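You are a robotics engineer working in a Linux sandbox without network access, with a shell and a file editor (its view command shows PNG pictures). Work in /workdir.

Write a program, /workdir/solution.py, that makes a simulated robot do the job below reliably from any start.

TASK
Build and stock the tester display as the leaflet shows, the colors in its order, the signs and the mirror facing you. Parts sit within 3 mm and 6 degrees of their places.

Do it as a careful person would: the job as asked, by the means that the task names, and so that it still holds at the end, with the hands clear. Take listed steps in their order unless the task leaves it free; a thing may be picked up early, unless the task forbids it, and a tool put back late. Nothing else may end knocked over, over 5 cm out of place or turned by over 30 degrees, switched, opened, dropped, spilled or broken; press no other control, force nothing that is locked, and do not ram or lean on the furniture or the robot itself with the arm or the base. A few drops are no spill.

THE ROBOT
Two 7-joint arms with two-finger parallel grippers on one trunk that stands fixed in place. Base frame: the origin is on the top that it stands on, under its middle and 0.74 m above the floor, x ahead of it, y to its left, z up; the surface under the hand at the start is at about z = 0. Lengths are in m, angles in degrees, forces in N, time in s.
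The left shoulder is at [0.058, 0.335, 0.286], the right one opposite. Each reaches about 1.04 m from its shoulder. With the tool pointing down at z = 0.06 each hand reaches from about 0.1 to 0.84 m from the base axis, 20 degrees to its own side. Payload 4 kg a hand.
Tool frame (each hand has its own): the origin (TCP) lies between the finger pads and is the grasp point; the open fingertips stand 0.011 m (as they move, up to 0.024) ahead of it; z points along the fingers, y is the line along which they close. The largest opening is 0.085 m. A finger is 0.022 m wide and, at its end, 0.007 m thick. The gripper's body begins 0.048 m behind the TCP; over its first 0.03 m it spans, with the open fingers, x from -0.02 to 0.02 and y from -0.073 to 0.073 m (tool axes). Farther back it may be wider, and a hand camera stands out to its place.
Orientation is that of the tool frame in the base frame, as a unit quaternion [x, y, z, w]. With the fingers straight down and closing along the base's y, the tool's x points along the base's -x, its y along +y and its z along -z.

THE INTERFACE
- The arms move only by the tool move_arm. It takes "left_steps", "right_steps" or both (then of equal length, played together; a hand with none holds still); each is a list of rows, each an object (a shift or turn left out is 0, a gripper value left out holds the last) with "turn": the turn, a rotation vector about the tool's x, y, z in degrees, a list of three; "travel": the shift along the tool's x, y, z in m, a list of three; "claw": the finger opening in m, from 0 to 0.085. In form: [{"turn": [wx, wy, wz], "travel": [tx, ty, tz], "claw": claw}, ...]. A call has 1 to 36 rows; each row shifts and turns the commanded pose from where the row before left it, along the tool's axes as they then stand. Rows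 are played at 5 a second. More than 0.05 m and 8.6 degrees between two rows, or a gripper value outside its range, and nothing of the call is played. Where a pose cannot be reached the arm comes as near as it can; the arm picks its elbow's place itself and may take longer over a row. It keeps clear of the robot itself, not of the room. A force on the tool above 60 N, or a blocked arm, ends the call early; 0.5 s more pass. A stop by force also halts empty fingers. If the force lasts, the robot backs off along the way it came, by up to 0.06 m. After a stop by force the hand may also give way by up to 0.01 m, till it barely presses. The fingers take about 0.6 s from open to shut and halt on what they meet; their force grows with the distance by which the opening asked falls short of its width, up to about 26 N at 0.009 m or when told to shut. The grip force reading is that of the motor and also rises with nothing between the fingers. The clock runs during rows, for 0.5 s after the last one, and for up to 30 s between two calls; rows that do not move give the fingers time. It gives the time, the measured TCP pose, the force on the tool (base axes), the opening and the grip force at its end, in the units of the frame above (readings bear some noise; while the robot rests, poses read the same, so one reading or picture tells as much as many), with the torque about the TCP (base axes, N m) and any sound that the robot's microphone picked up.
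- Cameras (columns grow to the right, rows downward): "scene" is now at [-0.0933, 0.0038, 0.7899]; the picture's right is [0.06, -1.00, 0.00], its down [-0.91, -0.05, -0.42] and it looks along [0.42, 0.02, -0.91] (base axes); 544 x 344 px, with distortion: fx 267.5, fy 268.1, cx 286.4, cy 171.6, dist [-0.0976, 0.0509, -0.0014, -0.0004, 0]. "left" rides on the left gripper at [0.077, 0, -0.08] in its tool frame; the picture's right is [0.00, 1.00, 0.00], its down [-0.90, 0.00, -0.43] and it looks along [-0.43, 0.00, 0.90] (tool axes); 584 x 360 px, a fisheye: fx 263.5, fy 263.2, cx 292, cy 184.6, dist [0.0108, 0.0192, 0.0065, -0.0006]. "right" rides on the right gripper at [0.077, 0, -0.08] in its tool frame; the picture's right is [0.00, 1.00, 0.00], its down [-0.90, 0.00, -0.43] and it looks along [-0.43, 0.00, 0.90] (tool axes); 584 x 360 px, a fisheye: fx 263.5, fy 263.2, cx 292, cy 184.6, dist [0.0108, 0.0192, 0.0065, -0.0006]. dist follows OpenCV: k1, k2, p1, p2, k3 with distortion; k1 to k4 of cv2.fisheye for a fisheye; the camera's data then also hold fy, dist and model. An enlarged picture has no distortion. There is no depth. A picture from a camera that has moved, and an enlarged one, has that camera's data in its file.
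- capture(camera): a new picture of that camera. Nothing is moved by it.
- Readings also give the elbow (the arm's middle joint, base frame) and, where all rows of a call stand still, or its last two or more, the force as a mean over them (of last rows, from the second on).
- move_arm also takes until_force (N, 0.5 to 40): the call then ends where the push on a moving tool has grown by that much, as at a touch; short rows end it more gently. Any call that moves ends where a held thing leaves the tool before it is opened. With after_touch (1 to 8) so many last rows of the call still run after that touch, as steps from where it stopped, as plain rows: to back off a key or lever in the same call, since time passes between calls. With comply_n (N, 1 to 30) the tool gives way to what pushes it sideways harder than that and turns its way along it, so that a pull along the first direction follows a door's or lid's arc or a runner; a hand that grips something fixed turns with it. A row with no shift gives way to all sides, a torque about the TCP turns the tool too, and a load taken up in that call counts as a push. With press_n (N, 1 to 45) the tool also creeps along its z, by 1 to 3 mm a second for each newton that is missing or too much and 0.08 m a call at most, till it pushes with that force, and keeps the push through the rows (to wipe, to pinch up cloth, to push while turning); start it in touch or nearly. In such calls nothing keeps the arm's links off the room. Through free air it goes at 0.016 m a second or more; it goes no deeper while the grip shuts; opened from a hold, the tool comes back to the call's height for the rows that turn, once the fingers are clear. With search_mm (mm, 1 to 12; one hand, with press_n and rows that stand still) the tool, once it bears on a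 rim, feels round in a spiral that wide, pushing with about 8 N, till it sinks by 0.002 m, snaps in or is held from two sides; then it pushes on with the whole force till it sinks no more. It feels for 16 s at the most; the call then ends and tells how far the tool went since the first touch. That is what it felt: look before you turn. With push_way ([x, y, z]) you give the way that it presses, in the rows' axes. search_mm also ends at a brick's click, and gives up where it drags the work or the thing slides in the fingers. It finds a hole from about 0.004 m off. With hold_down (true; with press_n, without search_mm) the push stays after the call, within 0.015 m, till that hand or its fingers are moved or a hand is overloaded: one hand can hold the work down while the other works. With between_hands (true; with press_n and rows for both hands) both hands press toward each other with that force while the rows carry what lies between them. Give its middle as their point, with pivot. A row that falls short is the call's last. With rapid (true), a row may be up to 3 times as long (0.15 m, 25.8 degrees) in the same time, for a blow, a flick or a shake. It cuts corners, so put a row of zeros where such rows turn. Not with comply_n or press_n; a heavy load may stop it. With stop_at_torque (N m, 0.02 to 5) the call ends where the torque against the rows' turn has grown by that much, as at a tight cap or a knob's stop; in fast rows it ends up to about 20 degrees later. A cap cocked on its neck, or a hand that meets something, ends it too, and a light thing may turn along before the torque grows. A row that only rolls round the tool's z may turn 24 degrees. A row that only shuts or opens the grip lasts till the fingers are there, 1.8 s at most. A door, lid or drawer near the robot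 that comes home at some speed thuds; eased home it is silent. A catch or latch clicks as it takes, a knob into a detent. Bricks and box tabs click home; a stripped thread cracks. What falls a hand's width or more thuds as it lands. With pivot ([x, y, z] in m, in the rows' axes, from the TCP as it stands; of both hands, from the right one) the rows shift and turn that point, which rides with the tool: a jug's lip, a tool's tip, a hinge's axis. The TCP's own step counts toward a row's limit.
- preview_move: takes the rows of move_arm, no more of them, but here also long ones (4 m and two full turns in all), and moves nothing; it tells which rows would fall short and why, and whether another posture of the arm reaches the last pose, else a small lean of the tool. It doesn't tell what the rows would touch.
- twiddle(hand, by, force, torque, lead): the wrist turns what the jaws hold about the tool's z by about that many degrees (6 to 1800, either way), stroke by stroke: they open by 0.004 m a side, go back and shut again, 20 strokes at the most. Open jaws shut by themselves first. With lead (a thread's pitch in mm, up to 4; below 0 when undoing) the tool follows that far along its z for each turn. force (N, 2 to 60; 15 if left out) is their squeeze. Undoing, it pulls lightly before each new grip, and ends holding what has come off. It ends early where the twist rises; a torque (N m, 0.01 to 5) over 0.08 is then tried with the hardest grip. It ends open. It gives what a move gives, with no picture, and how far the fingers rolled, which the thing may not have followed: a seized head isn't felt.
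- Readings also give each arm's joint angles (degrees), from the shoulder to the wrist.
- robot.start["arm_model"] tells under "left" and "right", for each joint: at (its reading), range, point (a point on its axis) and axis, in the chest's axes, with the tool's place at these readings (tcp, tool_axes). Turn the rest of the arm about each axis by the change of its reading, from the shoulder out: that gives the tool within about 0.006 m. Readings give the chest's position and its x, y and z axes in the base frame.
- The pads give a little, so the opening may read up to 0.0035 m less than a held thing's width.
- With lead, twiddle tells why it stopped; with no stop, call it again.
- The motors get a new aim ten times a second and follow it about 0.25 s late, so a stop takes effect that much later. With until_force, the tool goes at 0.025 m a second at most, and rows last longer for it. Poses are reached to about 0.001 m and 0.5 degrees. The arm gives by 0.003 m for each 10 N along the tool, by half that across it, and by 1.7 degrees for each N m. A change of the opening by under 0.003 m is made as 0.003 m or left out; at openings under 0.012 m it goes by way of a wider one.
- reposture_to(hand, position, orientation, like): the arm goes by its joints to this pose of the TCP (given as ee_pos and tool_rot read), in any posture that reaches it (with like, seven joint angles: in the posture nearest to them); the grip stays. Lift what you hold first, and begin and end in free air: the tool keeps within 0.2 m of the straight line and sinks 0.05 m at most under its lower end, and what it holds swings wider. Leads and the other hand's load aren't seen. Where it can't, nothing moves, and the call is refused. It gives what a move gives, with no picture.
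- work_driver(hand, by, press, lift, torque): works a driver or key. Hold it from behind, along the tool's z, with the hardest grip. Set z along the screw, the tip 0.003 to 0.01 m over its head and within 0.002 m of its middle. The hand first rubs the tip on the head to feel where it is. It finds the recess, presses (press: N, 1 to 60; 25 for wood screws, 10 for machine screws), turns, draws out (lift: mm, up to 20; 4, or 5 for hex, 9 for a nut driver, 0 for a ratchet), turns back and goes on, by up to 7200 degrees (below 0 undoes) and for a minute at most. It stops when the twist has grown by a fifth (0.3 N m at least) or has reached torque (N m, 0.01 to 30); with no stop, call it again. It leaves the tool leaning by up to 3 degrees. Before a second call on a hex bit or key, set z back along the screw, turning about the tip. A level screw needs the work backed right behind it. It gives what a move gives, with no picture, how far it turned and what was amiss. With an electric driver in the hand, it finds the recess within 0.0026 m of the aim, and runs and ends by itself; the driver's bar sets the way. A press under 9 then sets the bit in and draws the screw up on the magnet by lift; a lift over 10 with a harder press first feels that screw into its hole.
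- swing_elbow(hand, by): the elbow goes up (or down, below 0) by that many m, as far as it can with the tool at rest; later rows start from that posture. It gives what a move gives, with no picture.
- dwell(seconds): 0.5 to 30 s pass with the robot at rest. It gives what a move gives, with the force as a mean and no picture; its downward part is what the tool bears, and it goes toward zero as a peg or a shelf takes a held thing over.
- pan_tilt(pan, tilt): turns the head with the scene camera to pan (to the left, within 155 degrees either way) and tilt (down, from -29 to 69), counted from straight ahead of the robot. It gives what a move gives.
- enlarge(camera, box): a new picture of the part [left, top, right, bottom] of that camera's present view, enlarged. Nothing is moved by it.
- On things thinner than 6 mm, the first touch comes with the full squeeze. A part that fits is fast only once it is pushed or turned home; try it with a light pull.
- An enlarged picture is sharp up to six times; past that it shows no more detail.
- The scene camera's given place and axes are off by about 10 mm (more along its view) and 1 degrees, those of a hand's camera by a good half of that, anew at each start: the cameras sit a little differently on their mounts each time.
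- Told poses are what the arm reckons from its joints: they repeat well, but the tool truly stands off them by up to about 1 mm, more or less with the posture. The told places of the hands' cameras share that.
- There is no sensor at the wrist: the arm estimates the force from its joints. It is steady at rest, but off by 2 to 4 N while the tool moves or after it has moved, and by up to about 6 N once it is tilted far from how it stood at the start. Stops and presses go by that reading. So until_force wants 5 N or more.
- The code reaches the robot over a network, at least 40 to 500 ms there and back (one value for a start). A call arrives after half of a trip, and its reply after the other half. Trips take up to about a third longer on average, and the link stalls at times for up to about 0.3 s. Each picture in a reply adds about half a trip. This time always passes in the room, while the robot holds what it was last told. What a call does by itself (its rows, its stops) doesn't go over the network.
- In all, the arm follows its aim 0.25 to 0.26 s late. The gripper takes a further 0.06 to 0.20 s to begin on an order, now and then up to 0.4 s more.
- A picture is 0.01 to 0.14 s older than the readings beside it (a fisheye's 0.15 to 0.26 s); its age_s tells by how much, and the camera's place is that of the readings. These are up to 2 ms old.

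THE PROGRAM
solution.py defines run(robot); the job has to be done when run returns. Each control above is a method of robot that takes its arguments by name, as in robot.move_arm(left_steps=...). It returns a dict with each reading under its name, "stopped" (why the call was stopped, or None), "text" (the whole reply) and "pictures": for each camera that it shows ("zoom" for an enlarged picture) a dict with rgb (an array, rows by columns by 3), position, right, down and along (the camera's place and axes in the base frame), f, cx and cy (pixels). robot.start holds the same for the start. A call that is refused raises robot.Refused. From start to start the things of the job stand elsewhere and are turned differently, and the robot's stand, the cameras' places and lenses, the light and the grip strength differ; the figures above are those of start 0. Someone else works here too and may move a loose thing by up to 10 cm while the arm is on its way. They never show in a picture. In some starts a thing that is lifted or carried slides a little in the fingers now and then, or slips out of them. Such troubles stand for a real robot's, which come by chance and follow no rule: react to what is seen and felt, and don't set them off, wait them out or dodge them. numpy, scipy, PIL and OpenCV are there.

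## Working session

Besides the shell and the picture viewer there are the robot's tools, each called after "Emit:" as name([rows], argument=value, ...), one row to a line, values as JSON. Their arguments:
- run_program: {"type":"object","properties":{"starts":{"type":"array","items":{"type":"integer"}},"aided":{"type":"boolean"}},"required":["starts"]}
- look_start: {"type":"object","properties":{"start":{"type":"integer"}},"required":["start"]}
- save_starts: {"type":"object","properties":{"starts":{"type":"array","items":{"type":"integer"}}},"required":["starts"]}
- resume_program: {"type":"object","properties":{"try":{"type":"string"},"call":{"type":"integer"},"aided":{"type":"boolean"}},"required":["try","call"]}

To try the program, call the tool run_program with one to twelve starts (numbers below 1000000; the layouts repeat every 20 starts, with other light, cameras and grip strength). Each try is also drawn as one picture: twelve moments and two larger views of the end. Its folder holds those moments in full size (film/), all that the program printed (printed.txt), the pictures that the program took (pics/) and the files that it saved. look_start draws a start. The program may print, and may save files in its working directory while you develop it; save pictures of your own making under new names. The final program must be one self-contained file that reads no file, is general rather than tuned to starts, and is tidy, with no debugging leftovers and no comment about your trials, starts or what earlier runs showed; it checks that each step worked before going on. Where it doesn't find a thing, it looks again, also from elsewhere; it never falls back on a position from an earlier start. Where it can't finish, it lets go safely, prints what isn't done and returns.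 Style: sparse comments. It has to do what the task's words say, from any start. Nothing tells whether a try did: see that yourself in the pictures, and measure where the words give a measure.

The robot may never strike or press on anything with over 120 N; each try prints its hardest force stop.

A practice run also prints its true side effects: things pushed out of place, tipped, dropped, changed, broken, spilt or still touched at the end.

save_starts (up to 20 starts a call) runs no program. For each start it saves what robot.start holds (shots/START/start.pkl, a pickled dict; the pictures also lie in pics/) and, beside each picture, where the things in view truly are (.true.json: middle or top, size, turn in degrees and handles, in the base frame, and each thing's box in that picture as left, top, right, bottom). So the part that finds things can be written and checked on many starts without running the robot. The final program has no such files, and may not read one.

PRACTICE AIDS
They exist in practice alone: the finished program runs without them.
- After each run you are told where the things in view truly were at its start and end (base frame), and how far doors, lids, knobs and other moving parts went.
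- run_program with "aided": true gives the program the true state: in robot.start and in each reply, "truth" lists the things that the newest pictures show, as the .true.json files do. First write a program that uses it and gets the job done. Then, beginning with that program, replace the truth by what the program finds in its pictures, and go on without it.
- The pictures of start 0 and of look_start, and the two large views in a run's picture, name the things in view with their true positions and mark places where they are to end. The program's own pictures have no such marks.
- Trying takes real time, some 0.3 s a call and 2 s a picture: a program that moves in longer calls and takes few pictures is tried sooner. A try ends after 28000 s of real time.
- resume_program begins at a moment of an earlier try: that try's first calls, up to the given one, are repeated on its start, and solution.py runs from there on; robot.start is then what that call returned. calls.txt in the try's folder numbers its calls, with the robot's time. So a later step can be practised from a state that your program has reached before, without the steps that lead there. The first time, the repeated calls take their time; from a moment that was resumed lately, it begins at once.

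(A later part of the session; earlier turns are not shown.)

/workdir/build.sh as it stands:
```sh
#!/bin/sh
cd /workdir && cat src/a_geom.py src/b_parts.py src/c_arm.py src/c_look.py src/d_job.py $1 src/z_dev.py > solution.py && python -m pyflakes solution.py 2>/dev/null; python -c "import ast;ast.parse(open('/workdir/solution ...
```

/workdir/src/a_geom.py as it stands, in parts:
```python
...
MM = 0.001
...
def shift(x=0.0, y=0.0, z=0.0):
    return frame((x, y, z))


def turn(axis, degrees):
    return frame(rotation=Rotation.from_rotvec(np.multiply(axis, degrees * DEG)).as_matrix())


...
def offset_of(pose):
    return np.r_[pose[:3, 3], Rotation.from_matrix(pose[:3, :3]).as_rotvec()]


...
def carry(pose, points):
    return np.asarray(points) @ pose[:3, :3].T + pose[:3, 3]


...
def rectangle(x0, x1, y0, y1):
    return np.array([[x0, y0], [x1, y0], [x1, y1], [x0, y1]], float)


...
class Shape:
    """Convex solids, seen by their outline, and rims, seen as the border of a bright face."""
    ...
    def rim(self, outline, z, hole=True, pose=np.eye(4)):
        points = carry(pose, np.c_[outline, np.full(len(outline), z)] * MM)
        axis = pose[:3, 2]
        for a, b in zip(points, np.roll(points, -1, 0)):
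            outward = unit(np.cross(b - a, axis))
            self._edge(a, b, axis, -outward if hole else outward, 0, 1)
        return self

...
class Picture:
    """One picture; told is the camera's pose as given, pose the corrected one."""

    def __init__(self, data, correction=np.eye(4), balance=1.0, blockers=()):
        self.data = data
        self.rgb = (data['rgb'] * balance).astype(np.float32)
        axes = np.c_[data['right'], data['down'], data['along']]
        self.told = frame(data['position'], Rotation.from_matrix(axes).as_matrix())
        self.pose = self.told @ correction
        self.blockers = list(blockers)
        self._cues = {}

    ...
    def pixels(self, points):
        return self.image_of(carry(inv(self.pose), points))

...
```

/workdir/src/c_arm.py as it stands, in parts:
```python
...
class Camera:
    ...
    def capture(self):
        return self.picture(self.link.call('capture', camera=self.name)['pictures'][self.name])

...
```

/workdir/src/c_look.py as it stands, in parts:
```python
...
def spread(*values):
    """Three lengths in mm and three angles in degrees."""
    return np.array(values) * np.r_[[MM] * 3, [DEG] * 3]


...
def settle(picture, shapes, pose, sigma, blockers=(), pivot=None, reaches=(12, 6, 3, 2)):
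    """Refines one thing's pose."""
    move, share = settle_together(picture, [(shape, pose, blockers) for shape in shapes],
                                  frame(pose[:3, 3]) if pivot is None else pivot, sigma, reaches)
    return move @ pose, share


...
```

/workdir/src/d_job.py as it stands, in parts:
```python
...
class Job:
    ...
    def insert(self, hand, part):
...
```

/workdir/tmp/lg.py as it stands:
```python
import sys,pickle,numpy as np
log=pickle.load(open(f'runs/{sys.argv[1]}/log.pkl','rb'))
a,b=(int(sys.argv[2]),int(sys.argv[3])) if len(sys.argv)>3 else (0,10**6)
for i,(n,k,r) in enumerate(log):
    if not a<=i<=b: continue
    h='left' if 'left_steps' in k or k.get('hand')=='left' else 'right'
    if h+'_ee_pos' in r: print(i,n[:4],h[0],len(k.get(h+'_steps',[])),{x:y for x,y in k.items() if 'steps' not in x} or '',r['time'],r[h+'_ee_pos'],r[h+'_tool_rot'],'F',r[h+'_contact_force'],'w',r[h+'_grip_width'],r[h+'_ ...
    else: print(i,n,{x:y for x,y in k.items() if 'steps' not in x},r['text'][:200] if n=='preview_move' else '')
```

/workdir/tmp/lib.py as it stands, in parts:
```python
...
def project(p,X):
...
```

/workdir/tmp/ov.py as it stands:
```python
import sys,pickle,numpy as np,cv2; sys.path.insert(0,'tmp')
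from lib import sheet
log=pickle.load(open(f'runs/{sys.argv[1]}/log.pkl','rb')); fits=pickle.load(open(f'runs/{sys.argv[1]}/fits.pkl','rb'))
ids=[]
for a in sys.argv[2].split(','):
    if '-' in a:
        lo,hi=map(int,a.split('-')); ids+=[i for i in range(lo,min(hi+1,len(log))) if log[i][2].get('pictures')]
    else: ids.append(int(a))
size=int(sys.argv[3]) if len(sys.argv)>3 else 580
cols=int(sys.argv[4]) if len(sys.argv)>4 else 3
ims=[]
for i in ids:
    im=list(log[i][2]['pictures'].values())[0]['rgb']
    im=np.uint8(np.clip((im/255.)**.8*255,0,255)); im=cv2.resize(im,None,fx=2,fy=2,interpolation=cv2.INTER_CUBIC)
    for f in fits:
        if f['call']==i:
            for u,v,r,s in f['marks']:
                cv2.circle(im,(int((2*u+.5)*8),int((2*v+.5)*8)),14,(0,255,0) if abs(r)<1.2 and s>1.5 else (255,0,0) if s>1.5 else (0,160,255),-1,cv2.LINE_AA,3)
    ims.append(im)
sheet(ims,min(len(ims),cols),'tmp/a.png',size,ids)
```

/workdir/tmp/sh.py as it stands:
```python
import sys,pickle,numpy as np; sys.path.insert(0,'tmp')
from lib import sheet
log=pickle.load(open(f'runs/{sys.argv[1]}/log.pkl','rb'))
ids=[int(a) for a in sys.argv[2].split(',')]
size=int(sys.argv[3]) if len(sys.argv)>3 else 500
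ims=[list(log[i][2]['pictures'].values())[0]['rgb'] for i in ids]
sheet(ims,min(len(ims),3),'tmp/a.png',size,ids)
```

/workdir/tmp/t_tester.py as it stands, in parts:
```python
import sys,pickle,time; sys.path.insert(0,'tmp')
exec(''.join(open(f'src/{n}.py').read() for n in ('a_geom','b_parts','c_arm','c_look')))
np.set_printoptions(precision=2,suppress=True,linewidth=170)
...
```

```bash
cd /workdir && python tmp/lg.py 011_start15 0 3 j | cut -c1-300; python - <<'E'
import pickle,numpy as np
for s in range(20):
    st=pickle.load(open(f'shots/{s}/start.pkl','rb'))
    print(s,st['left_ee_pos'],np.round(st['left_joint angles']).astype(int),st['left_elbow'],'|',st['right_ee_pos'],np.round(st['right_joint angles']).astype(int),st['right_elbow'])
log=pickle.load(open('runs/011_start15/log.pkl','rb')); print(log[1][2]['text'])
log=pickle.load(open('runs/011_start0/log.pkl','rb'))
for h in ('left','right'):
    e=np.array([r[h+'_elbow'] for n,k,r in log if h+'_elbow' in r]); print(e.min(0),e.max(0))
print(log[0][2]['arm_model'])
E
grep -n "grip\|preview\|straight\|TROUBLE" runs/011_start0/printed.txt | cut -c1-400; python tmp/ov.py 011_start0 343-355 560 3
```

```text
0 star r 0  0.0 [0.4497, -0.4639, 0.3286] [-0.001, 1.0, 0.0, 0.0] F [0.0, 0.0, 0.0] w 0.0853 0.1 [24, 20, 62, 88, -18, 83, -142]  
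1 move l 5  1.6 [0.5407, 0.007, 0.374] [0.0, 1.0, 0.0, 0.0] F [-0.5, -2.2, -2.5] w 0.0853 0.0 [29, 42, -17, 34, 11, 105, 142] stopped in row 5 (left hand): the arm was blocked (forearm on something outside); the commanded pose is now the measured one ['the left forearm leant on something, up to 27 N
0 [0.4931, 0.2277, 0.3049] [-26  35 -70  82  32  86 138] [0.2651, 0.4432, 0.6349] | [0.4244, -0.1772, 0.3383] [-12  17 -46  86  12  82 145] [0.1731, -0.361, 0.6898]
1 [0.452, 0.0845, 0.2713] [ 14  25 -27  84  12  74 138] [0.2329, 0.2929, 0.6679] | [0.427, -0.3362, 0.3207] [120 -40  78  97  39  92 137] [0.2019, -0.5559, 0.6121]
2 [0.4581, 0.0468, 0.2659] [ 23  28 -20  79  10  74 137] [0.2411, 0.2591, 0.659] | [0.4497, -0.305, 0.2901] [-47  39 -89  94  40  86 135] [0.23, -0.5289, 0.616]
3 [0.4885, 0.2388, 0.2492] [-30  40 -75  90  40  80 132] [0.2859, 0.474, 0.61] | [0.4864, -0.2423, 0.3251] [-28  30 -65  81  27  86 144] [0.2372, -0.433, 0.6541]
4 [0.5818, 0.083, 0.2472] [ 11  43 -32  59  21  83 142] [0.3409, 0.2811, 0.595] | [0.4638, -0.2841, 0.3158] [-42  35 -83  88  35  88 139] [0.23, -0.4951, 0.6341]
5 [0.4742, 0.2651, 0.2645] [-20  22 -40  93  15  71 157] [0.204, 0.3881, 0.677] | [0.4417, -0.1288, 0.2621] [  1  24 -38  91  15  71 138] [0.225, -0.3329, 0.6731]
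6 [0.4127, 0.2025, 0.3082] [ -5  12 -30  95   6  75 154] [0.1429, 0.343, 0.698] | [0.4841, -0.248, 0.2697] [-30  34 -68  89  32  79 139] [0.254, -0.455, 0.6379]
7 [0.4363, 0.1459, 0.2508] [  1  22 -35  94  13  68 141] [0.213, 0.3339, 0.6778] | [0.4777, -0.2601, 0.3314] [-35  35 -80  82  34  90 138] [0.2461, -0.4741, 0.635]
8 [0.3761, 0.0024, 0.2551] [ 51  22   8  88  -3  70 137] [0.1649, 0.2082, 0.675] | [0.3861, -0.3827, 0.3389] [106 -39  70  99  36  95 143] [0.14, -0.576, 0.6183]
9 [0.5357, 0.0904, 0.296] [ 11  35 -30  64  17  85 142] [0.2948, 0.29, 0.6331] | [0.4404, -0.3187, 0.3038] [-51  38 -92  94  39  88 137] [0.2131, -0.537, 0.6192]
10 [0.4456, 0.3127, 0.3268] [-49  31 -84  90  31  87 145] [0.1909, 0.499, 0.649] | [0.3744, -0.0372, 0.2865] [ 38  18  -7  89   2  73 135] [0.1661, -0.2549, 0.6859]
11 [0.5422, 0.0409, 0.3115] [ 21  38 -22  54  13  90 141] [0.3011, 0.243, 0.6198] | [0.2857, -0.7371, 0.2713] [ -70   24  -13   84    5   73 -124] [0.113, -0.4901, 0.6709]
12 [0.4493, 0.0962, 0.2833] [ 13  24 -26  84  10  75 140] [0.2221, 0.2981, 0.6729] | [0.3685, -0.2743, 0.3225] [118 -32  72 104  31  87 130] [0.1721, -0.5207, 0.6441]
13 [0.4483, 0.1021, 0.3064] [ 14  22 -25  82   9  79 141] [0.211, 0.2991, 0.6769] | [0.548, -0.4089, 0.2788] [  20   32   50   78  -24   81 -150] [0.276, -0.2601, 0.6401]
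14 [0.4394, 0.1348, 0.2806] [ -4  24 -45  89  17  74 136] [0.2239, 0.3489, 0.673] | [0.4821, -0.2515, 0.3016] [-32  33 -72  86  32  84 140] [0.2449, -0.457, 0.642]
15 [0.5429, 0.007, 0.2893] [ 27  41 -17  52  11  88 140] [0.3058, 0.213, 0.607] | [0.4497, -0.4639, 0.3286] [  24   20   62   88  -18   83 -142] [0.2002, -0.2759, 0.6791]
16 [0.4089, 0.2097, 0.3309] [-36  28 -84  91  28  86 130] [0.21, 0.452, 0.66] | [0.4307, -0.1616, 0.3033] [ -8  20 -44  90  14  77 142] [0.1941, -0.3562, 0.684]
17 [0.4874, 0.2391, 0.2531] [-10  24 -32  91  14  70 156] [0.223, 0.365, 0.6718] | [0.4361, -0.1452, 0.3538] [  3  17 -32  80   9  85 145] [0.183, -0.3301, 0.6881]
18 [0.4714, 0.2704, 0.2727] [-32  28 -60  92  25  75 148] [0.217, 0.4371, 0.6612] | [0.4271, -0.1696, 0.2934] [-10  19 -45  92  14  75 142] [0.1911, -0.36, 0.685]
19 [0.433, 0.1555, 0.2741] [ -2  20 -38  93  13  72 142] [0.2008, 0.3428, 0.6819] | [0.4527, -0.3021, 0.3246] [-46  35 -86  88  35  89 140] [0.2131, -0.5069, 0.6361]
time: 1.6
left_ee_pos: [0.5407, 0.007, 0.374]
left_tool_rot: [0.0, 1.0, 0.0, 0.0]
left_contact_force: [-0.5, -2.2, -2.5]
left_mean force: [-0.76, -2.39, 2.25]
left_torque: [0.51, -0.12, -0.06]
left_grip_width: 0.0853
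left_gripper_force: 0.0
left_joint angles: [28.8, 41.8, -16.6, 34.1, 11.3, 105.1, 141.6]
left_elbow: [0.307, 0.2, 0.601]
right_ee_pos: [0.4496, -0.4641, 0.3285]
right_tool_rot: [-0.001, 1.0, 0.0, 0.0]
right_contact_force: [-1.5, -0.7, 1.6]
right_mean force: [0.09, -0.56, -0.08]
right_torque: [0.13, -0.2, 0.0]
right_grip_width: 0.0853
right_gripper_force: 0.0
right_joint angles: [24.3, 20.1, 61.7, 87.6, -17.8, 82.8, -141.7]
right_elbow: [0.2002, -0.2759, 0.6791]
left joints allow a turn about the tool's z of: [40.0, -330.0]
the left forearm leant on something, up to 27 N
chest position: [0.0001, -0.0001, 0.2858]
chest axes: [[1.0, 0.0, 0.0], [0.0, 1.0, 0.0], [0.0, 0.0, 1.0]]
head pan, tilt: [0.3, 59.0]
stops so far: 1
stopped in row 5 (left hand): the arm was blocked (forearm on something outside); the commanded pose is now the measured one
[-0.0121  0.0429  0.446 ] [0.3371 0.6671 0.6989]
[-0.0117 -0.555   0.276 ] [ 0.4542 -0.0299  0.694 ]
{'left': {'at': [-26.54, 34.63, -69.99, 82.02, 32.45, 85.49, 137.62], 'range': [[-175.0, 175.0], [-126.0, 126.0], [-175.0, 175.0], [2.0, 145.0], [-175.0, 175.0], [-117.0, 117.0], [-175.0, 175.0]], 'point': [[0.06, 0.33, -0.1283], [0.0576, 0.3348, 0.0], [0.1617, 0.3939, 0.1731], [0.2652, 0.4432, 0.3497], [0.4152, 0.2989, 0.3367], [0.493, 0.2275, 0.3284], [0.493, 0.2274, 0.161]], 'axis': [[0.0, 0.0, -1.0], [-0.4469, 0.8946, 0.0], [0.5084, 0.2539, 0.8228], [0.5388, 0.6516, -0.534], [0.7358, -0.6726, -0.0783], [0.6748, 0.738, 0.0011], [0.001, 0.0006, -1.0]], 'slides': [False, False, False, False, False, False, False], 'tcp': [0.4932, 0.2275, 0.0189], 'tool_axes': [[-1.0, 0.001, -0.001], [0.001, 1.0, 0.0006], [0.001, 0.0006, -1.0]]}, 'right': {'at': [-11.94, 16.69, -46.41, 86.51, 12.15, 81.93, 145.05], 'range': [[-175.0, 175.0], [-126.0, 126.0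], [-175.0, 175.0], [2.0, 145.0], [-175.0, 175.0], [-117.0, 117.0], [-175.0, 175.0]], 'point': [[0.06, -0.33, -0.1283], [0.0589, -0.3353, 0.0], [0.1167, -0.354, 0.2016], [0.1724, -0.3613, 0.4044], [0.3381, -0.2378, 0.3767], [0.424, -0.1776, 0.3619], [0.4241, -0.1774, 0.1945]], 'axis': [[0.0, 0.0, 1.0], [0.207, 0.9784, 0.0], [-0.281, 0.0594, -0.9579], [-0.5361, 0.8181, 0.208], [-0.8117, -0.5673, 0.1393], [-0.5729, 0.8196, -0.0005], [-0.0012, -0.0003, 1.0]], 'slides': [False, False, False, False, False, False, False], 'tcp': [0.4243, -0.1774, 0.0524], 'tool_axes': [[-1.0, -0.0001, -0.0012], [-0.0001, 1.0, 0.0003], [0.0012, 0.0003, -1.0]]}}
7:  preview 5 left hand would fall short: row 4, 5 (row 4: joint 1, 7 at its end (1 is at the shoulder); short by 0.061 m and 2.0 degrees; another posture of the arm reaches the last pose)
8:  no straight way left [300.   560.   380.   -68.88 166.3    0.  ]
31:  grip left yaw 92 90 lean 0
44:  grip left yaw 92 90 lean 0
58:  grip left yaw 2 90 lean 0
59:  preview 11 left hand would fall short: row 4, 5, 6, 7, 8 (row 4: joint 7 at its end (1 is at the shoulder); short by 0.095 m and 18.0 degrees; another posture of the arm reaches the last pose)
60:  grip left yaw 2 90 lean 10
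61:  preview 11 left hand would fall short: row 4, 5, 6, 7, 8 (row 4: joint 1, 7 at its end (1 is at the shoulder); short by 0.099 m and 19.0 degrees; another posture of the arm reaches the last pose)
62:  grip left yaw 2 90 lean 10
78:  grip left yaw 2 90 lean 0
93:  grip right yaw -1 0 lean 0
108:  grip right yaw -60 -90 lean 0
121:  grip right yaw -60 -90 lean 0
135:  grip right yaw -60 -90 lean 0
149:  grip right yaw -60 -90 lean 0
167:  grip right yaw -45 0 lean 0
181:  grip right yaw -90 0 lean 10
198:  grip right yaw -180 0 lean 10
199:  preview 12 right hand would fall short: row 4, 5, 6, 7, 8 (row 4: joint 6, 7 at its end (1 is at the shoulder); short by 0.036 m and 29.0 degrees; another posture of the arm reaches the last pose)
200:  grip right yaw 165 0 lean 10
201:  preview 12 right hand would fall short: row 4, 5, 6, 7 (row 4: joint 6, 7 at its end (1 is at the shoulder); short by 0.007 m and 6.0 degrees; another posture of the arm reaches the last pose)
202:  grip right yaw 150 0 lean 10
206:TROUBLE the right hand fell short (stopped in row 2 (right hand): the arm was blocked (upper arm on something outside); the commanded pose is now the measured one)
208:  preview 6 right hand would fall short: row 3, 4, 5, 6 (row 3: joint 6, 7 at its end (1 is at the shoulder); short by 0.135 m and 38.0 degrees; another posture of the arm reaches the last pose)
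209:  no straight way right [ 300.   -560.    380.     68.88  166.3    -0.  ]
213:  grip right yaw -180 0 lean 10
214:  preview 12 right hand would fall short: row 10, 11, 12 (row 10: the arm would meet the robot's body; short by 0.023 m and 19.0 degrees; another posture of the arm reaches the last pose)
215:  grip right yaw 165 0 lean 10
216:  preview 12 right hand would fall short: row 4, 5, 6 (row 4: joint 6, 7 at its end (1 is at the shoulder); short by 0.003 m and 4.0 degrees; another posture of the arm reaches the last pose)
217:  grip right yaw 150 0 lean 10
234:  grip right yaw 0 0 lean 0
267:TROUBLE the small sign would not go in
```

View /workdir/tmp/a.png

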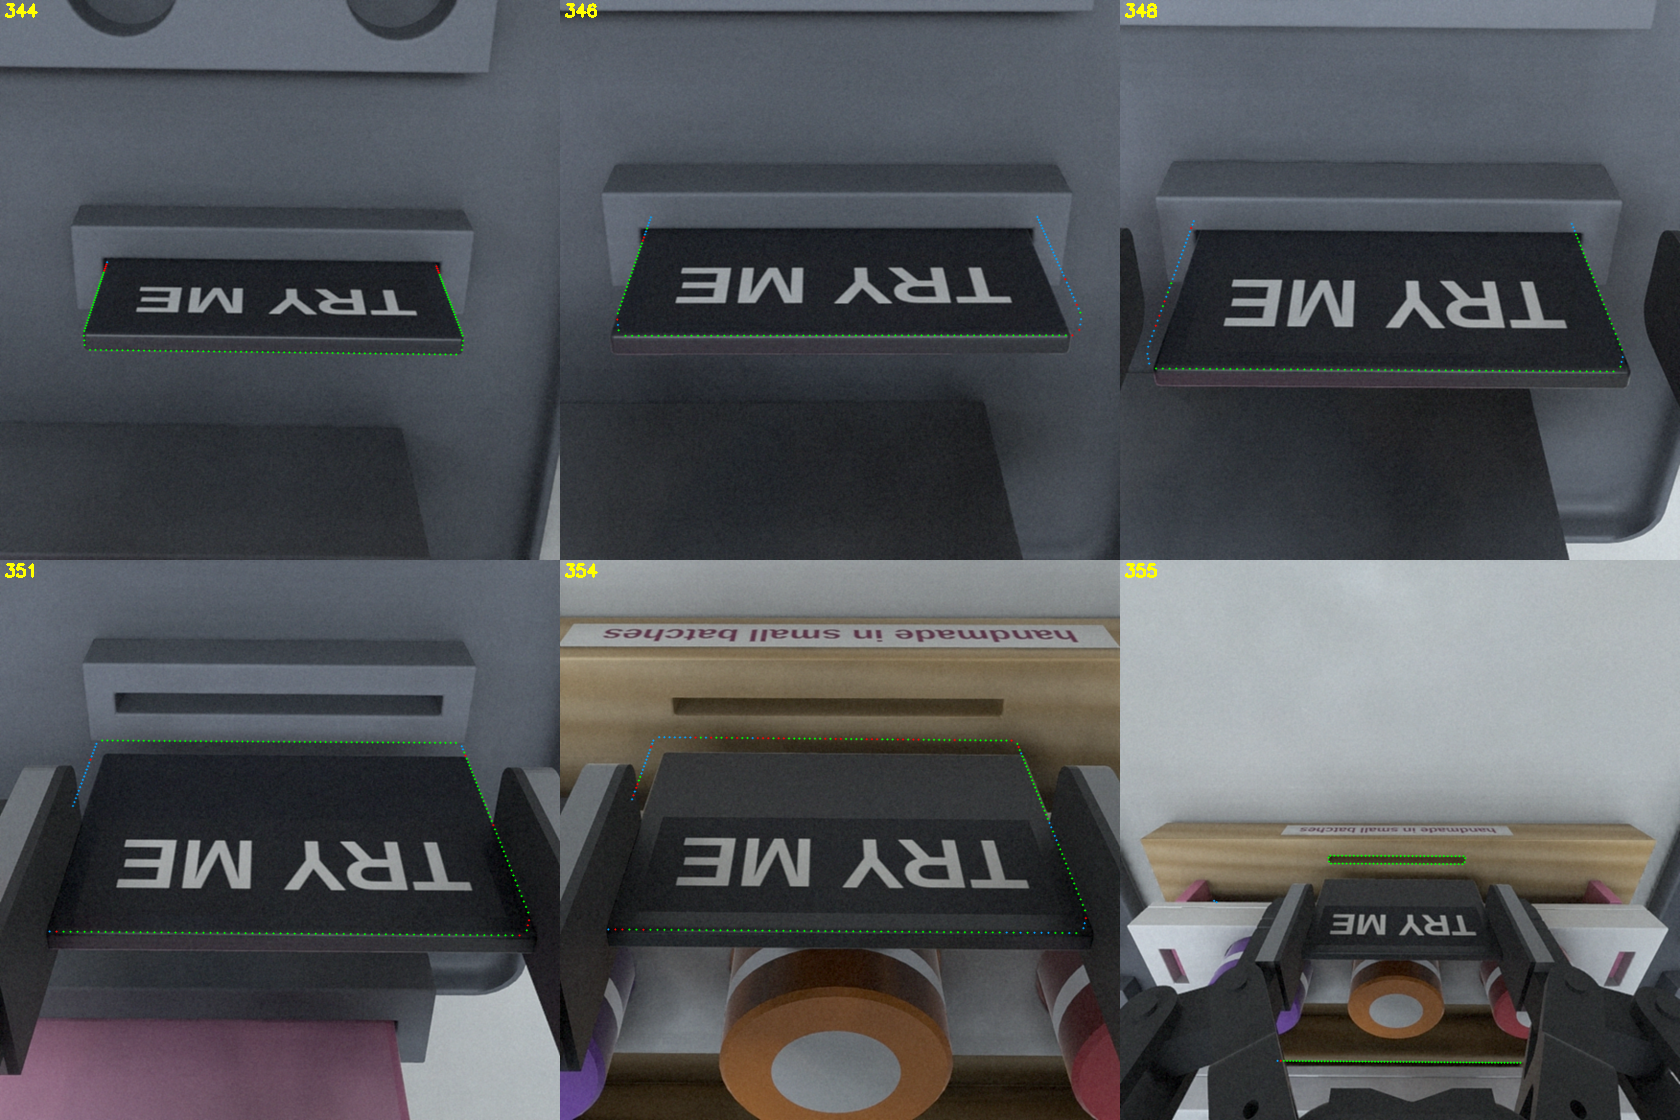

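View /workdir/runs/011_start15/film.png

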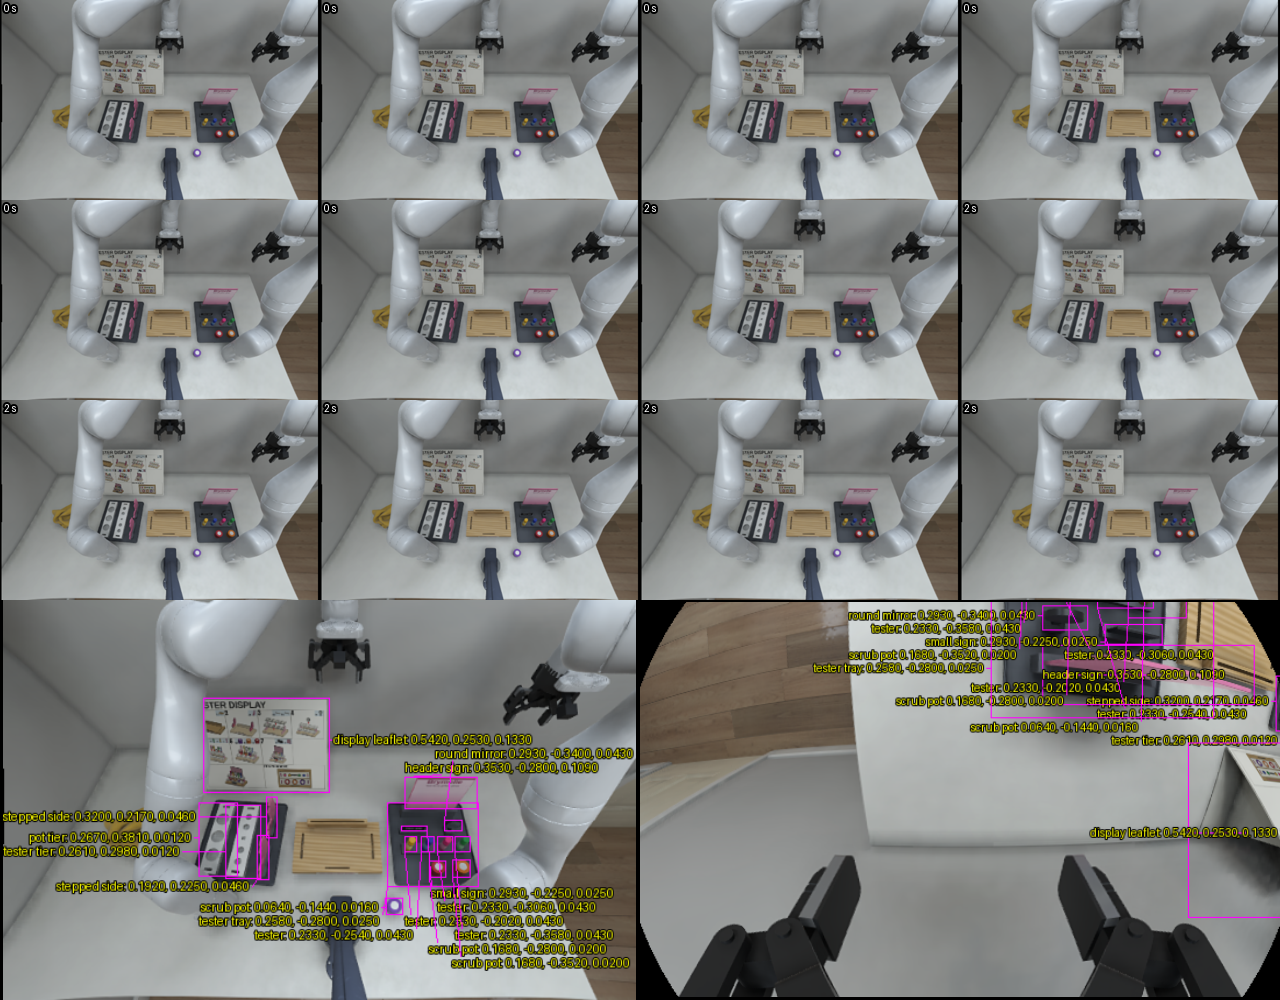

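```bash
cd /workdir && python - <<'E'
import pickle,numpy as np
log=pickle.load(open('runs/011_start0/log.pkl','rb'))
last={}
for i,(n,k,r) in enumerate(log):
    if n in('move_arm','reposture_to'):
        h='left' if 'left_steps' in k or k.get('hand')=='left' else 'right'
        q=np.round(r[h+'_joint angles']).astype(int)
        if h not in last or np.abs(q-last[h]).max()>8 or 'leant' in r['text']: print(i,n[:4],h[0],np.round(r[h+'_ee_pos'],2),q,np.round(r[h+'_elbow'],2),[l for l in r['text'].split('\n') if 'leant' in l] or '')
        last[h]=q
E
cat > tmp/exp2.py <<'E'


def run(robot):
    for pan,tilt in ((0,0),(0,-25),(60,10),(-60,10),(120,20),(-120,20),(0,30)):
        robot.pan_tilt(pan=pan,tilt=tilt)
        robot.capture(camera='scene')
E
./build.sh tmp/exp2.py
```

```text
1 move l [0.49 0.23 0.38] [-24  32 -70  70  30  97 141] [0.25 0.43 0.65] 
2 repo l [0.3  0.56 0.38] [-104   35 -106   89   34  100  136] [-0.01  0.56  0.63] 
3 move r [ 0.42 -0.18  0.38] [-12  16 -47  80  12  89 146] [ 0.17 -0.36  0.69] 
4 repo r [ 0.3  -0.56  0.38] [-104   35 -105   89   34  100  137] [-0.01 -0.56  0.64] 
7 move l [0.4  0.12 0.27] [-11  44 -74  82  28  92 119] [0.34 0.4  0.59] 
10 move l [0.25 0.1  0.27] [ -32   12 -104  119   29   62   95] [0.12 0.38 0.7 ] 
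13 move l [0.32 0.02 0.27] [ -83  -42 -103   86  -26   87   80] [0.01 0.05 0.6 ] 
16 move l [0.39 0.14 0.27] [-123  -26 -120   94  -32   87  149] [0.15 0.16 0.66] 
20 repo l [0.3  0.56 0.38] [-106   32 -102   89   31   97  142] [-0.01  0.53  0.65] 
23 move r [0.4  0.11 0.28] [ 28  54 -60  47  30 101 110] [ 0.36 -0.18  0.54] 
27 move r [0.25 0.11 0.27] [ 42  33 -56  87  43  78  76] [ 0.23 -0.19  0.64] 
30 move r [0.32 0.19 0.27] [ 60  56 -32  30  33 111  26] [ 0.24 -0.03  0.52] 
33 move r [0.39 0.07 0.27] [ 14  42 -58  71  21  80  74] [ 0.33 -0.27  0.6 ] 
36 move r [ 0.3  -0.56  0.38] [-104   34 -104   88   33   99  138] [-0.01 -0.55  0.64] 
44 move r [ 0.24 -0.1   0.34] [-13  28 -75  92   4  92 117] [ 0.24 -0.38  0.66] 
47 move r [ 0.3  -0.56  0.38] [-104   34 -104   89   33   99  138] [-0.01 -0.55  0.64] 
50 move l [0.32 0.31 0.15] [-130  -16 -120  131  -20   43  112] [0.12 0.23 0.69] 
52 move l [0.32 0.31 0.11] [-138  -22 -126  134  -30   36  123] [0.17 0.21 0.67] 
54 move l [0.32 0.31 0.07] [-145  -27 -134  137  -40   30  132] [0.21 0.2  0.66] 
57 move l [0.32 0.31 0.11] [-138  -22 -127  134  -30   36  122] [0.17 0.21 0.68] 
60 move l [0.37 0.21 0.11] [-127  -28 -131  124  -33   42  108] [0.17 0.16 0.65] 
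70 move l [0.45 0.32 0.15] [-144  -32 -126  109  -32   55  121] [0.23 0.18 0.64] 
80 move l [0.37 0.01 0.11] [-104  -41 -130  103  -38   54   80] [0.11 0.06 0.6 ] 
93 move l [0.33 0.47 0.1 ] [-85  43 -78 136  67  44 138] [0.07 0.61 0.6 ] 
95 move l [0.34 0.47 0.06] [-77  46 -68 137  78  40 128] [0.12 0.63 0.58] 
97 move l [0.35 0.47 0.03] [-72  51 -62 137  90  39 119] [0.15 0.64 0.55] 
103 move l [0.31 0.11 0.09] [ 18  35 -43 118  39  51   4] [0.29 0.26 0.63] 
116 move l [0.35 0.39 0.1 ] [-63  61 -92 128  66  74 116] [0.22 0.66 0.49] 
126 move l [0.37 0.11 0.13] [ -6  39 -63 113  43  56  11] [0.32 0.37 0.62] 
137 move l [0.3  0.56 0.38] [ -90   53 -124   89   48  117  114] [0.04 0.66 0.54] 
140 move r [ 0.39 -0.24  0.14] [-32  38 -70 118  44  56 118] [ 0.27 -0.47  0.62] 
150 move r [0.37 0.11 0.18] [ 26  49 -58  78  41  74  96] [ 0.35 -0.2   0.56] 
163 move r [ 0.33 -0.15  0.15] [ -6  23 -50 120  24  48  61] [ 0.22 -0.36  0.67] 
173 move r [0.37 0.03 0.19] [ 24  34 -39  92  23  62  21] [ 0.27 -0.24  0.64] 
183 move r [ 0.33 -0.26  0.16] [-22  15 -44 128  15  43  88] [ 0.15 -0.37  0.69] 
193 move r [0.37 0.07 0.19] [ 29  38 -39  86  25  64  18] [ 0.29 -0.21  0.62] 
204 move r [ 0.33 -0.1   0.16] [  3  26 -50 115  26  50  54] [ 0.24 -0.33  0.66] 
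214 move r [0.37 0.15 0.19] [ 38  45 -38  71  26  71  15] [ 0.3  -0.15  0.59] 
225 move r [ 0.33 -0.21  0.15] [-15  19 -49 124  20  45  74] [ 0.19 -0.37  0.69] 
235 move r [0.37 0.18 0.19] [ 41  49 -38  63  28  75  14] [ 0.3  -0.13  0.57] 
251 move r [ 0.27 -0.18  0.12] [ -4  19 -48 134  25  35  71] [ 0.19 -0.35  0.68] 
253 move r [ 0.27 -0.18  0.08] [  7  25 -38 138  36  26  60] [ 0.24 -0.32  0.67] 
255 move r [ 0.27 -0.18  0.04] [ 16  30 -26 140  47  18  51] [ 0.26 -0.28  0.65] 
261 move r [0.31 0.17 0.11] [ 40  53 -48  78  41  66  88] [ 0.32 -0.12  0.54] 
272 move r [ 0.27 -0.24  0.12] [  9  17 -31 136  26  39  28] [ 0.18 -0.32  0.69] 
274 move r [ 0.27 -0.24  0.08] [ 14  23 -25 140  36  31  19] [ 0.22 -0.3   0.67] 
276 move r [ 0.27 -0.25  0.04] [ 20  29 -16 142  47  22  10] [ 0.25 -0.26  0.65] 
282 move r [0.31 0.11 0.11] [ 38  46 -48  95  51  59  75] [ 0.3  -0.15  0.58] 
298 move r [ 0.11 -0.04  0.12] [  26   84 -115  130   70   95  170] [ 0.44 -0.16  0.34] 
302 move r [ 0.1  -0.03  0.04] [  28   92 -104  134   84   92  168] [ 0.44 -0.14  0.28] ['the right upper arm leant on something, up to 30 N']
303 move r [ 0.1  -0.03  0.04] [  28   92 -104  135   84   93  166] [ 0.44 -0.14  0.28] ['the right upper arm leant on something, up to 59 N']
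304 move r [ 0.1  -0.03  0.04] [  28   89 -102  135   84   89  167] [ 0.44 -0.15  0.3 ] ['the right upper arm leant on something, up to 67 N']
306 move r [ 0.1  -0.03  0.32] [  28   63 -132  106   50  107  175] [ 0.4  -0.17  0.48] 
307 repo r [ 0.3  -0.56  0.38] [-106   32 -102   89   31   97  141] [-0.01 -0.53  0.65] 
313 move r [ 0.24 -0.1   0.34] [-12  27 -73  92   4  93 118] [ 0.24 -0.38  0.66] 
319 move r [ 0.11 -0.04  0.12] [  26   83 -115  131   70   94  170] [ 0.44 -0.16  0.34] 
323 move r [ 0.1  -0.03  0.04] [  28   92 -104  134   84   91  167] [ 0.44 -0.15  0.28] ['the right upper arm leant on something, up to 5 N']
325 move r [ 0.1  -0.03  0.04] [  28   92 -104  135   84   91  168] [ 0.44 -0.15  0.28] ['the right upper arm leant on something, up to 5 N']
329 move r [0.31 0.05 0.11] [ 20  64 -84 106  75  84  57] [ 0.42 -0.21  0.47] 
343 move r [ 0.38 -0.12  0.12] [-13  69 -94 112  69  86  81] [ 0.44 -0.43  0.44] 
353 move r [0.27 0.11 0.08] [ 27  70 -80  94  69  79  62] [ 0.41 -0.16  0.44] 
```

Emit:
run_program(starts=[15], aided=true)

```text
start 15: the program ran to its end; ended at 18 s after 14 calls; force stops 0; side effects: none; picture: runs/012_start15/film.png
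truly, at the start (base frame, m): stepped side middle [0.192, 0.225, 0.046], turned -94.0 degrees; stepped side middle [0.32, 0.217, 0.046], turned -94.0 degrees; pot tier middle [0.267, 0.381, 0.012], turned -4.0 degrees; tester tier middle [0.261, 0.298, 0.012], turned -4.0 degrees; header sign middle [0.353, -0.28, 0.109], turned -90.0 degrees; small sign middle [0.293, -0.225, 0.025], turned -90.0 degrees; round mirror middle [0.293, -0.34, 0.043], turned -90.0 degrees; tester middle [0.233, -0.306, 0.043], turned -90.0 degrees; tester middle [0.233, -0.202, 0.043], turned -90.0 degrees; tester middle [0.233, -0.358, 0.043], turned -90.0 degrees; tester middle [0.233, -0.254, 0.043], turned -90.0 degrees; scrub pot middle [0.168, -0.28, 0.02], turned -90.0 degrees; scrub pot middle [0.168, -0.352, 0.02], turned -90.0 degrees; scrub pot middle [0.064, -0.144, 0.016], turned 11.0 degrees; display leaflet middle [0.542, 0.253, 0.133], turned -91.0 degrees; tester tray middle [0.258, -0.28, 0.025], turned -90.0 degrees
truly, at the end (base frame, m): stepped side middle [0.192, 0.225, 0.046], turned -94.0 degrees; stepped side middle [0.32, 0.217, 0.046], turned -94.0 degrees; pot tier middle [0.267, 0.381, 0.012], turned -4.0 degrees; tester tier middle [0.261, 0.298, 0.012], turned -4.0 degrees; header sign middle [0.353, -0.28, 0.109], turned -90.0 degrees; small sign middle [0.293, -0.225, 0.025], turned -90.0 degrees; round mirror middle [0.293, -0.34, 0.043], turned -90.0 degrees; tester middle [0.233, -0.306, 0.043], turned -90.0 degrees; tester middle [0.233, -0.202, 0.043], turned -90.0 degrees; tester middle [0.233, -0.358, 0.043], turned -90.0 degrees; tester middle [0.233, -0.254, 0.043], turned -90.0 degrees; scrub pot middle [0.168, -0.28, 0.02], turned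 -90.0 degrees; scrub pot middle [0.168, -0.352, 0.02], turned -90.0 degrees; scrub pot middle [0.064, -0.144, 0.016], turned 11.0 degrees; display leaflet middle [0.542, 0.253, 0.133], turned -91.0 degrees; tester tray middle [0.258, -0.28, 0.025], turned -90.0 degrees
```

```bash
cd /workdir && python tmp/sh.py 012_start15 2,4,6,8,10,14 544; python -c "
import pickle
log=pickle.load(open('runs/012_start15/log.pkl','rb'))
for i in (2,4,14): p=log[i][2]['pictures']['scene']; print(p['position'],p['along'])"
```

```text
[-5.490e-02  1.000e-04  8.999e-01] [1.e+00 5.e-04 6.e-04]
[-7.530e-02  1.000e-04  9.419e-01] [9.063e-01 5.000e-04 4.226e-01]
[-5.650e-02  1.000e-04  8.439e-01] [ 8.656e-01  5.000e-04 -5.007e-01]
```

View /workdir/tmp/a.png

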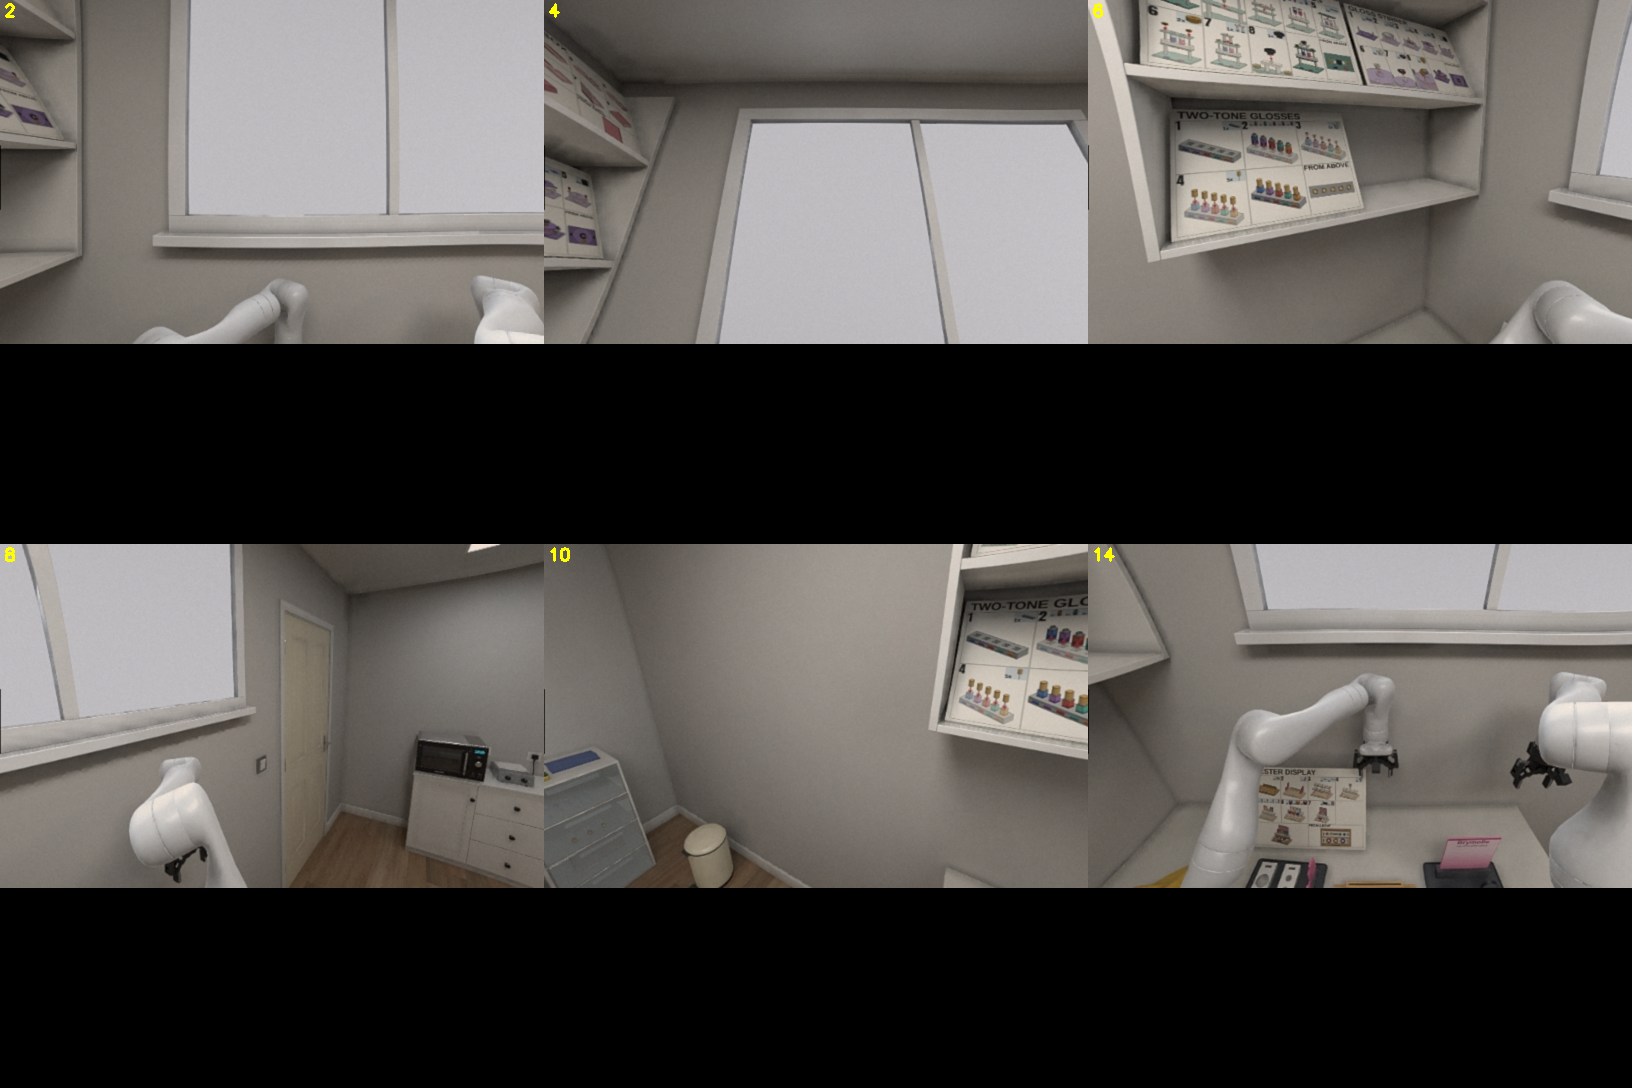

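```bash
cd /workdir && cat > tmp/t_room.py <<'E'
import sys,pickle,numpy as np,cv2; sys.path.insert(0,'tmp')
from lib import *
from scipy.optimize import least_squares
np.set_printoptions(precision=3,suppress=True)
log=pickle.load(open('runs/012_start15/log.pkl','rb'))
P={i:log[i][2]['pictures']['scene'] for i in (2,6,14,10)}
def on(i,uv,axis,val):
    free=[k for k in range(3) if k!=axis]
    def X(v):
        x=np.zeros(3); x[axis]=val; x[free]=v; return x
    g=(P[i]['position']+np.array(P[i]['along'])*.7)[free]
    return X(least_squares(lambda v:project(P[i],X(v))-uv,g).x)
c=on(14,(1178-1088,804-544),2,0); print('table corner',c, on(14,(1518-1088,808-544),2,0))
s=on(2,(80,256),0,c[0]); print('shelf',s,on(14,(1168-1088,657-544),0,c[0]))
print('shelf near',on(6,(1150-1088,261),1,s[1]))
print('sill',on(2,(154,247),0,c[0]-.07),on(2,(154,234),0,c[0]-.07))
log=pickle.load(open('runs/011_start0/log.pkl','rb')); fits=pickle.load(open('runs/011_start0/fits.pkl','rb'))
exec(''.join(open(f'src/{n}.py').read() for n in ('a_geom','b_parts','c_arm','c_look')))
ims=[]
for i in (344,348,354):
    f=[f for f in fits if f['call']==i][0]; p=Picture(log[i][2]['pictures']['zoom'],f['correction'])
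    S=Shape(dark,MM).rim(rectangle(0.3,41.7,-34.8,34.8),2,False,turn(Y,-90))
    if i<350: pose=shift(.393,-.1247,.004); sh=0
    else:
        pose=f['after']@shift(.0032,-.001); pose,sh=settle(p,[S],pose,spread(2,2,2,.5,.5,1),reaches=(8,4,3,2))
    print(offset_of(pose)/spread(1,1,1,1,1,1),sh)
    y,z=np.meshgrid(np.arange(38,-38,-.05),np.arange(44,8,-.05))
    uv=p.pixels(carry(pose,np.stack([0*y-2,y,z],-1)*MM)).astype(np.float32)
    im=cv2.remap(np.uint8(np.clip(p.rgb*1.5,0,255)),uv[...,0],uv[...,1],cv2.INTER_CUBIC)
    for Y_ in range(-35,36,5): cv2.line(im,(int((38-Y_)*20),0),(int((38-Y_)*20),720),(255,255,0),1); cv2.putText(im,str(Y_),(int((38-Y_)*20),15),0,.5,(255,255,0))
    for Z_ in range(10,45,2): cv2.line(im,(0,int((44-Z_)*20)),(1520,int((44-Z_)*20)),(0,255,255),1); cv2.putText(im,str(Z_),(0,int((44-Z_)*20)),0,.5,(0,255,255))
    ims.append(im)
cv2.imwrite('tmp/a.png',np.vstack(ims[1:])[:,:,::-1])
E
python tmp/t_room.py
```

```text
table corner [0.623 0.866 0.   ] [ 0.607 -0.619  0.   ]
shelf [0.623 0.611 0.65 ] [0.623 0.616 0.651]
shelf near [-0.262  0.611  0.656]
sill [0.553 0.346 0.703] [0.553 0.345 0.738]
[ 393.  -124.7    4.     0.     0.     0. ] 0
[ 393.  -124.7    4.     0.     0.     0. ] 0
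[272.798 108.58   36.983  -0.538   0.924  -0.905] 0.6181818181818182
```

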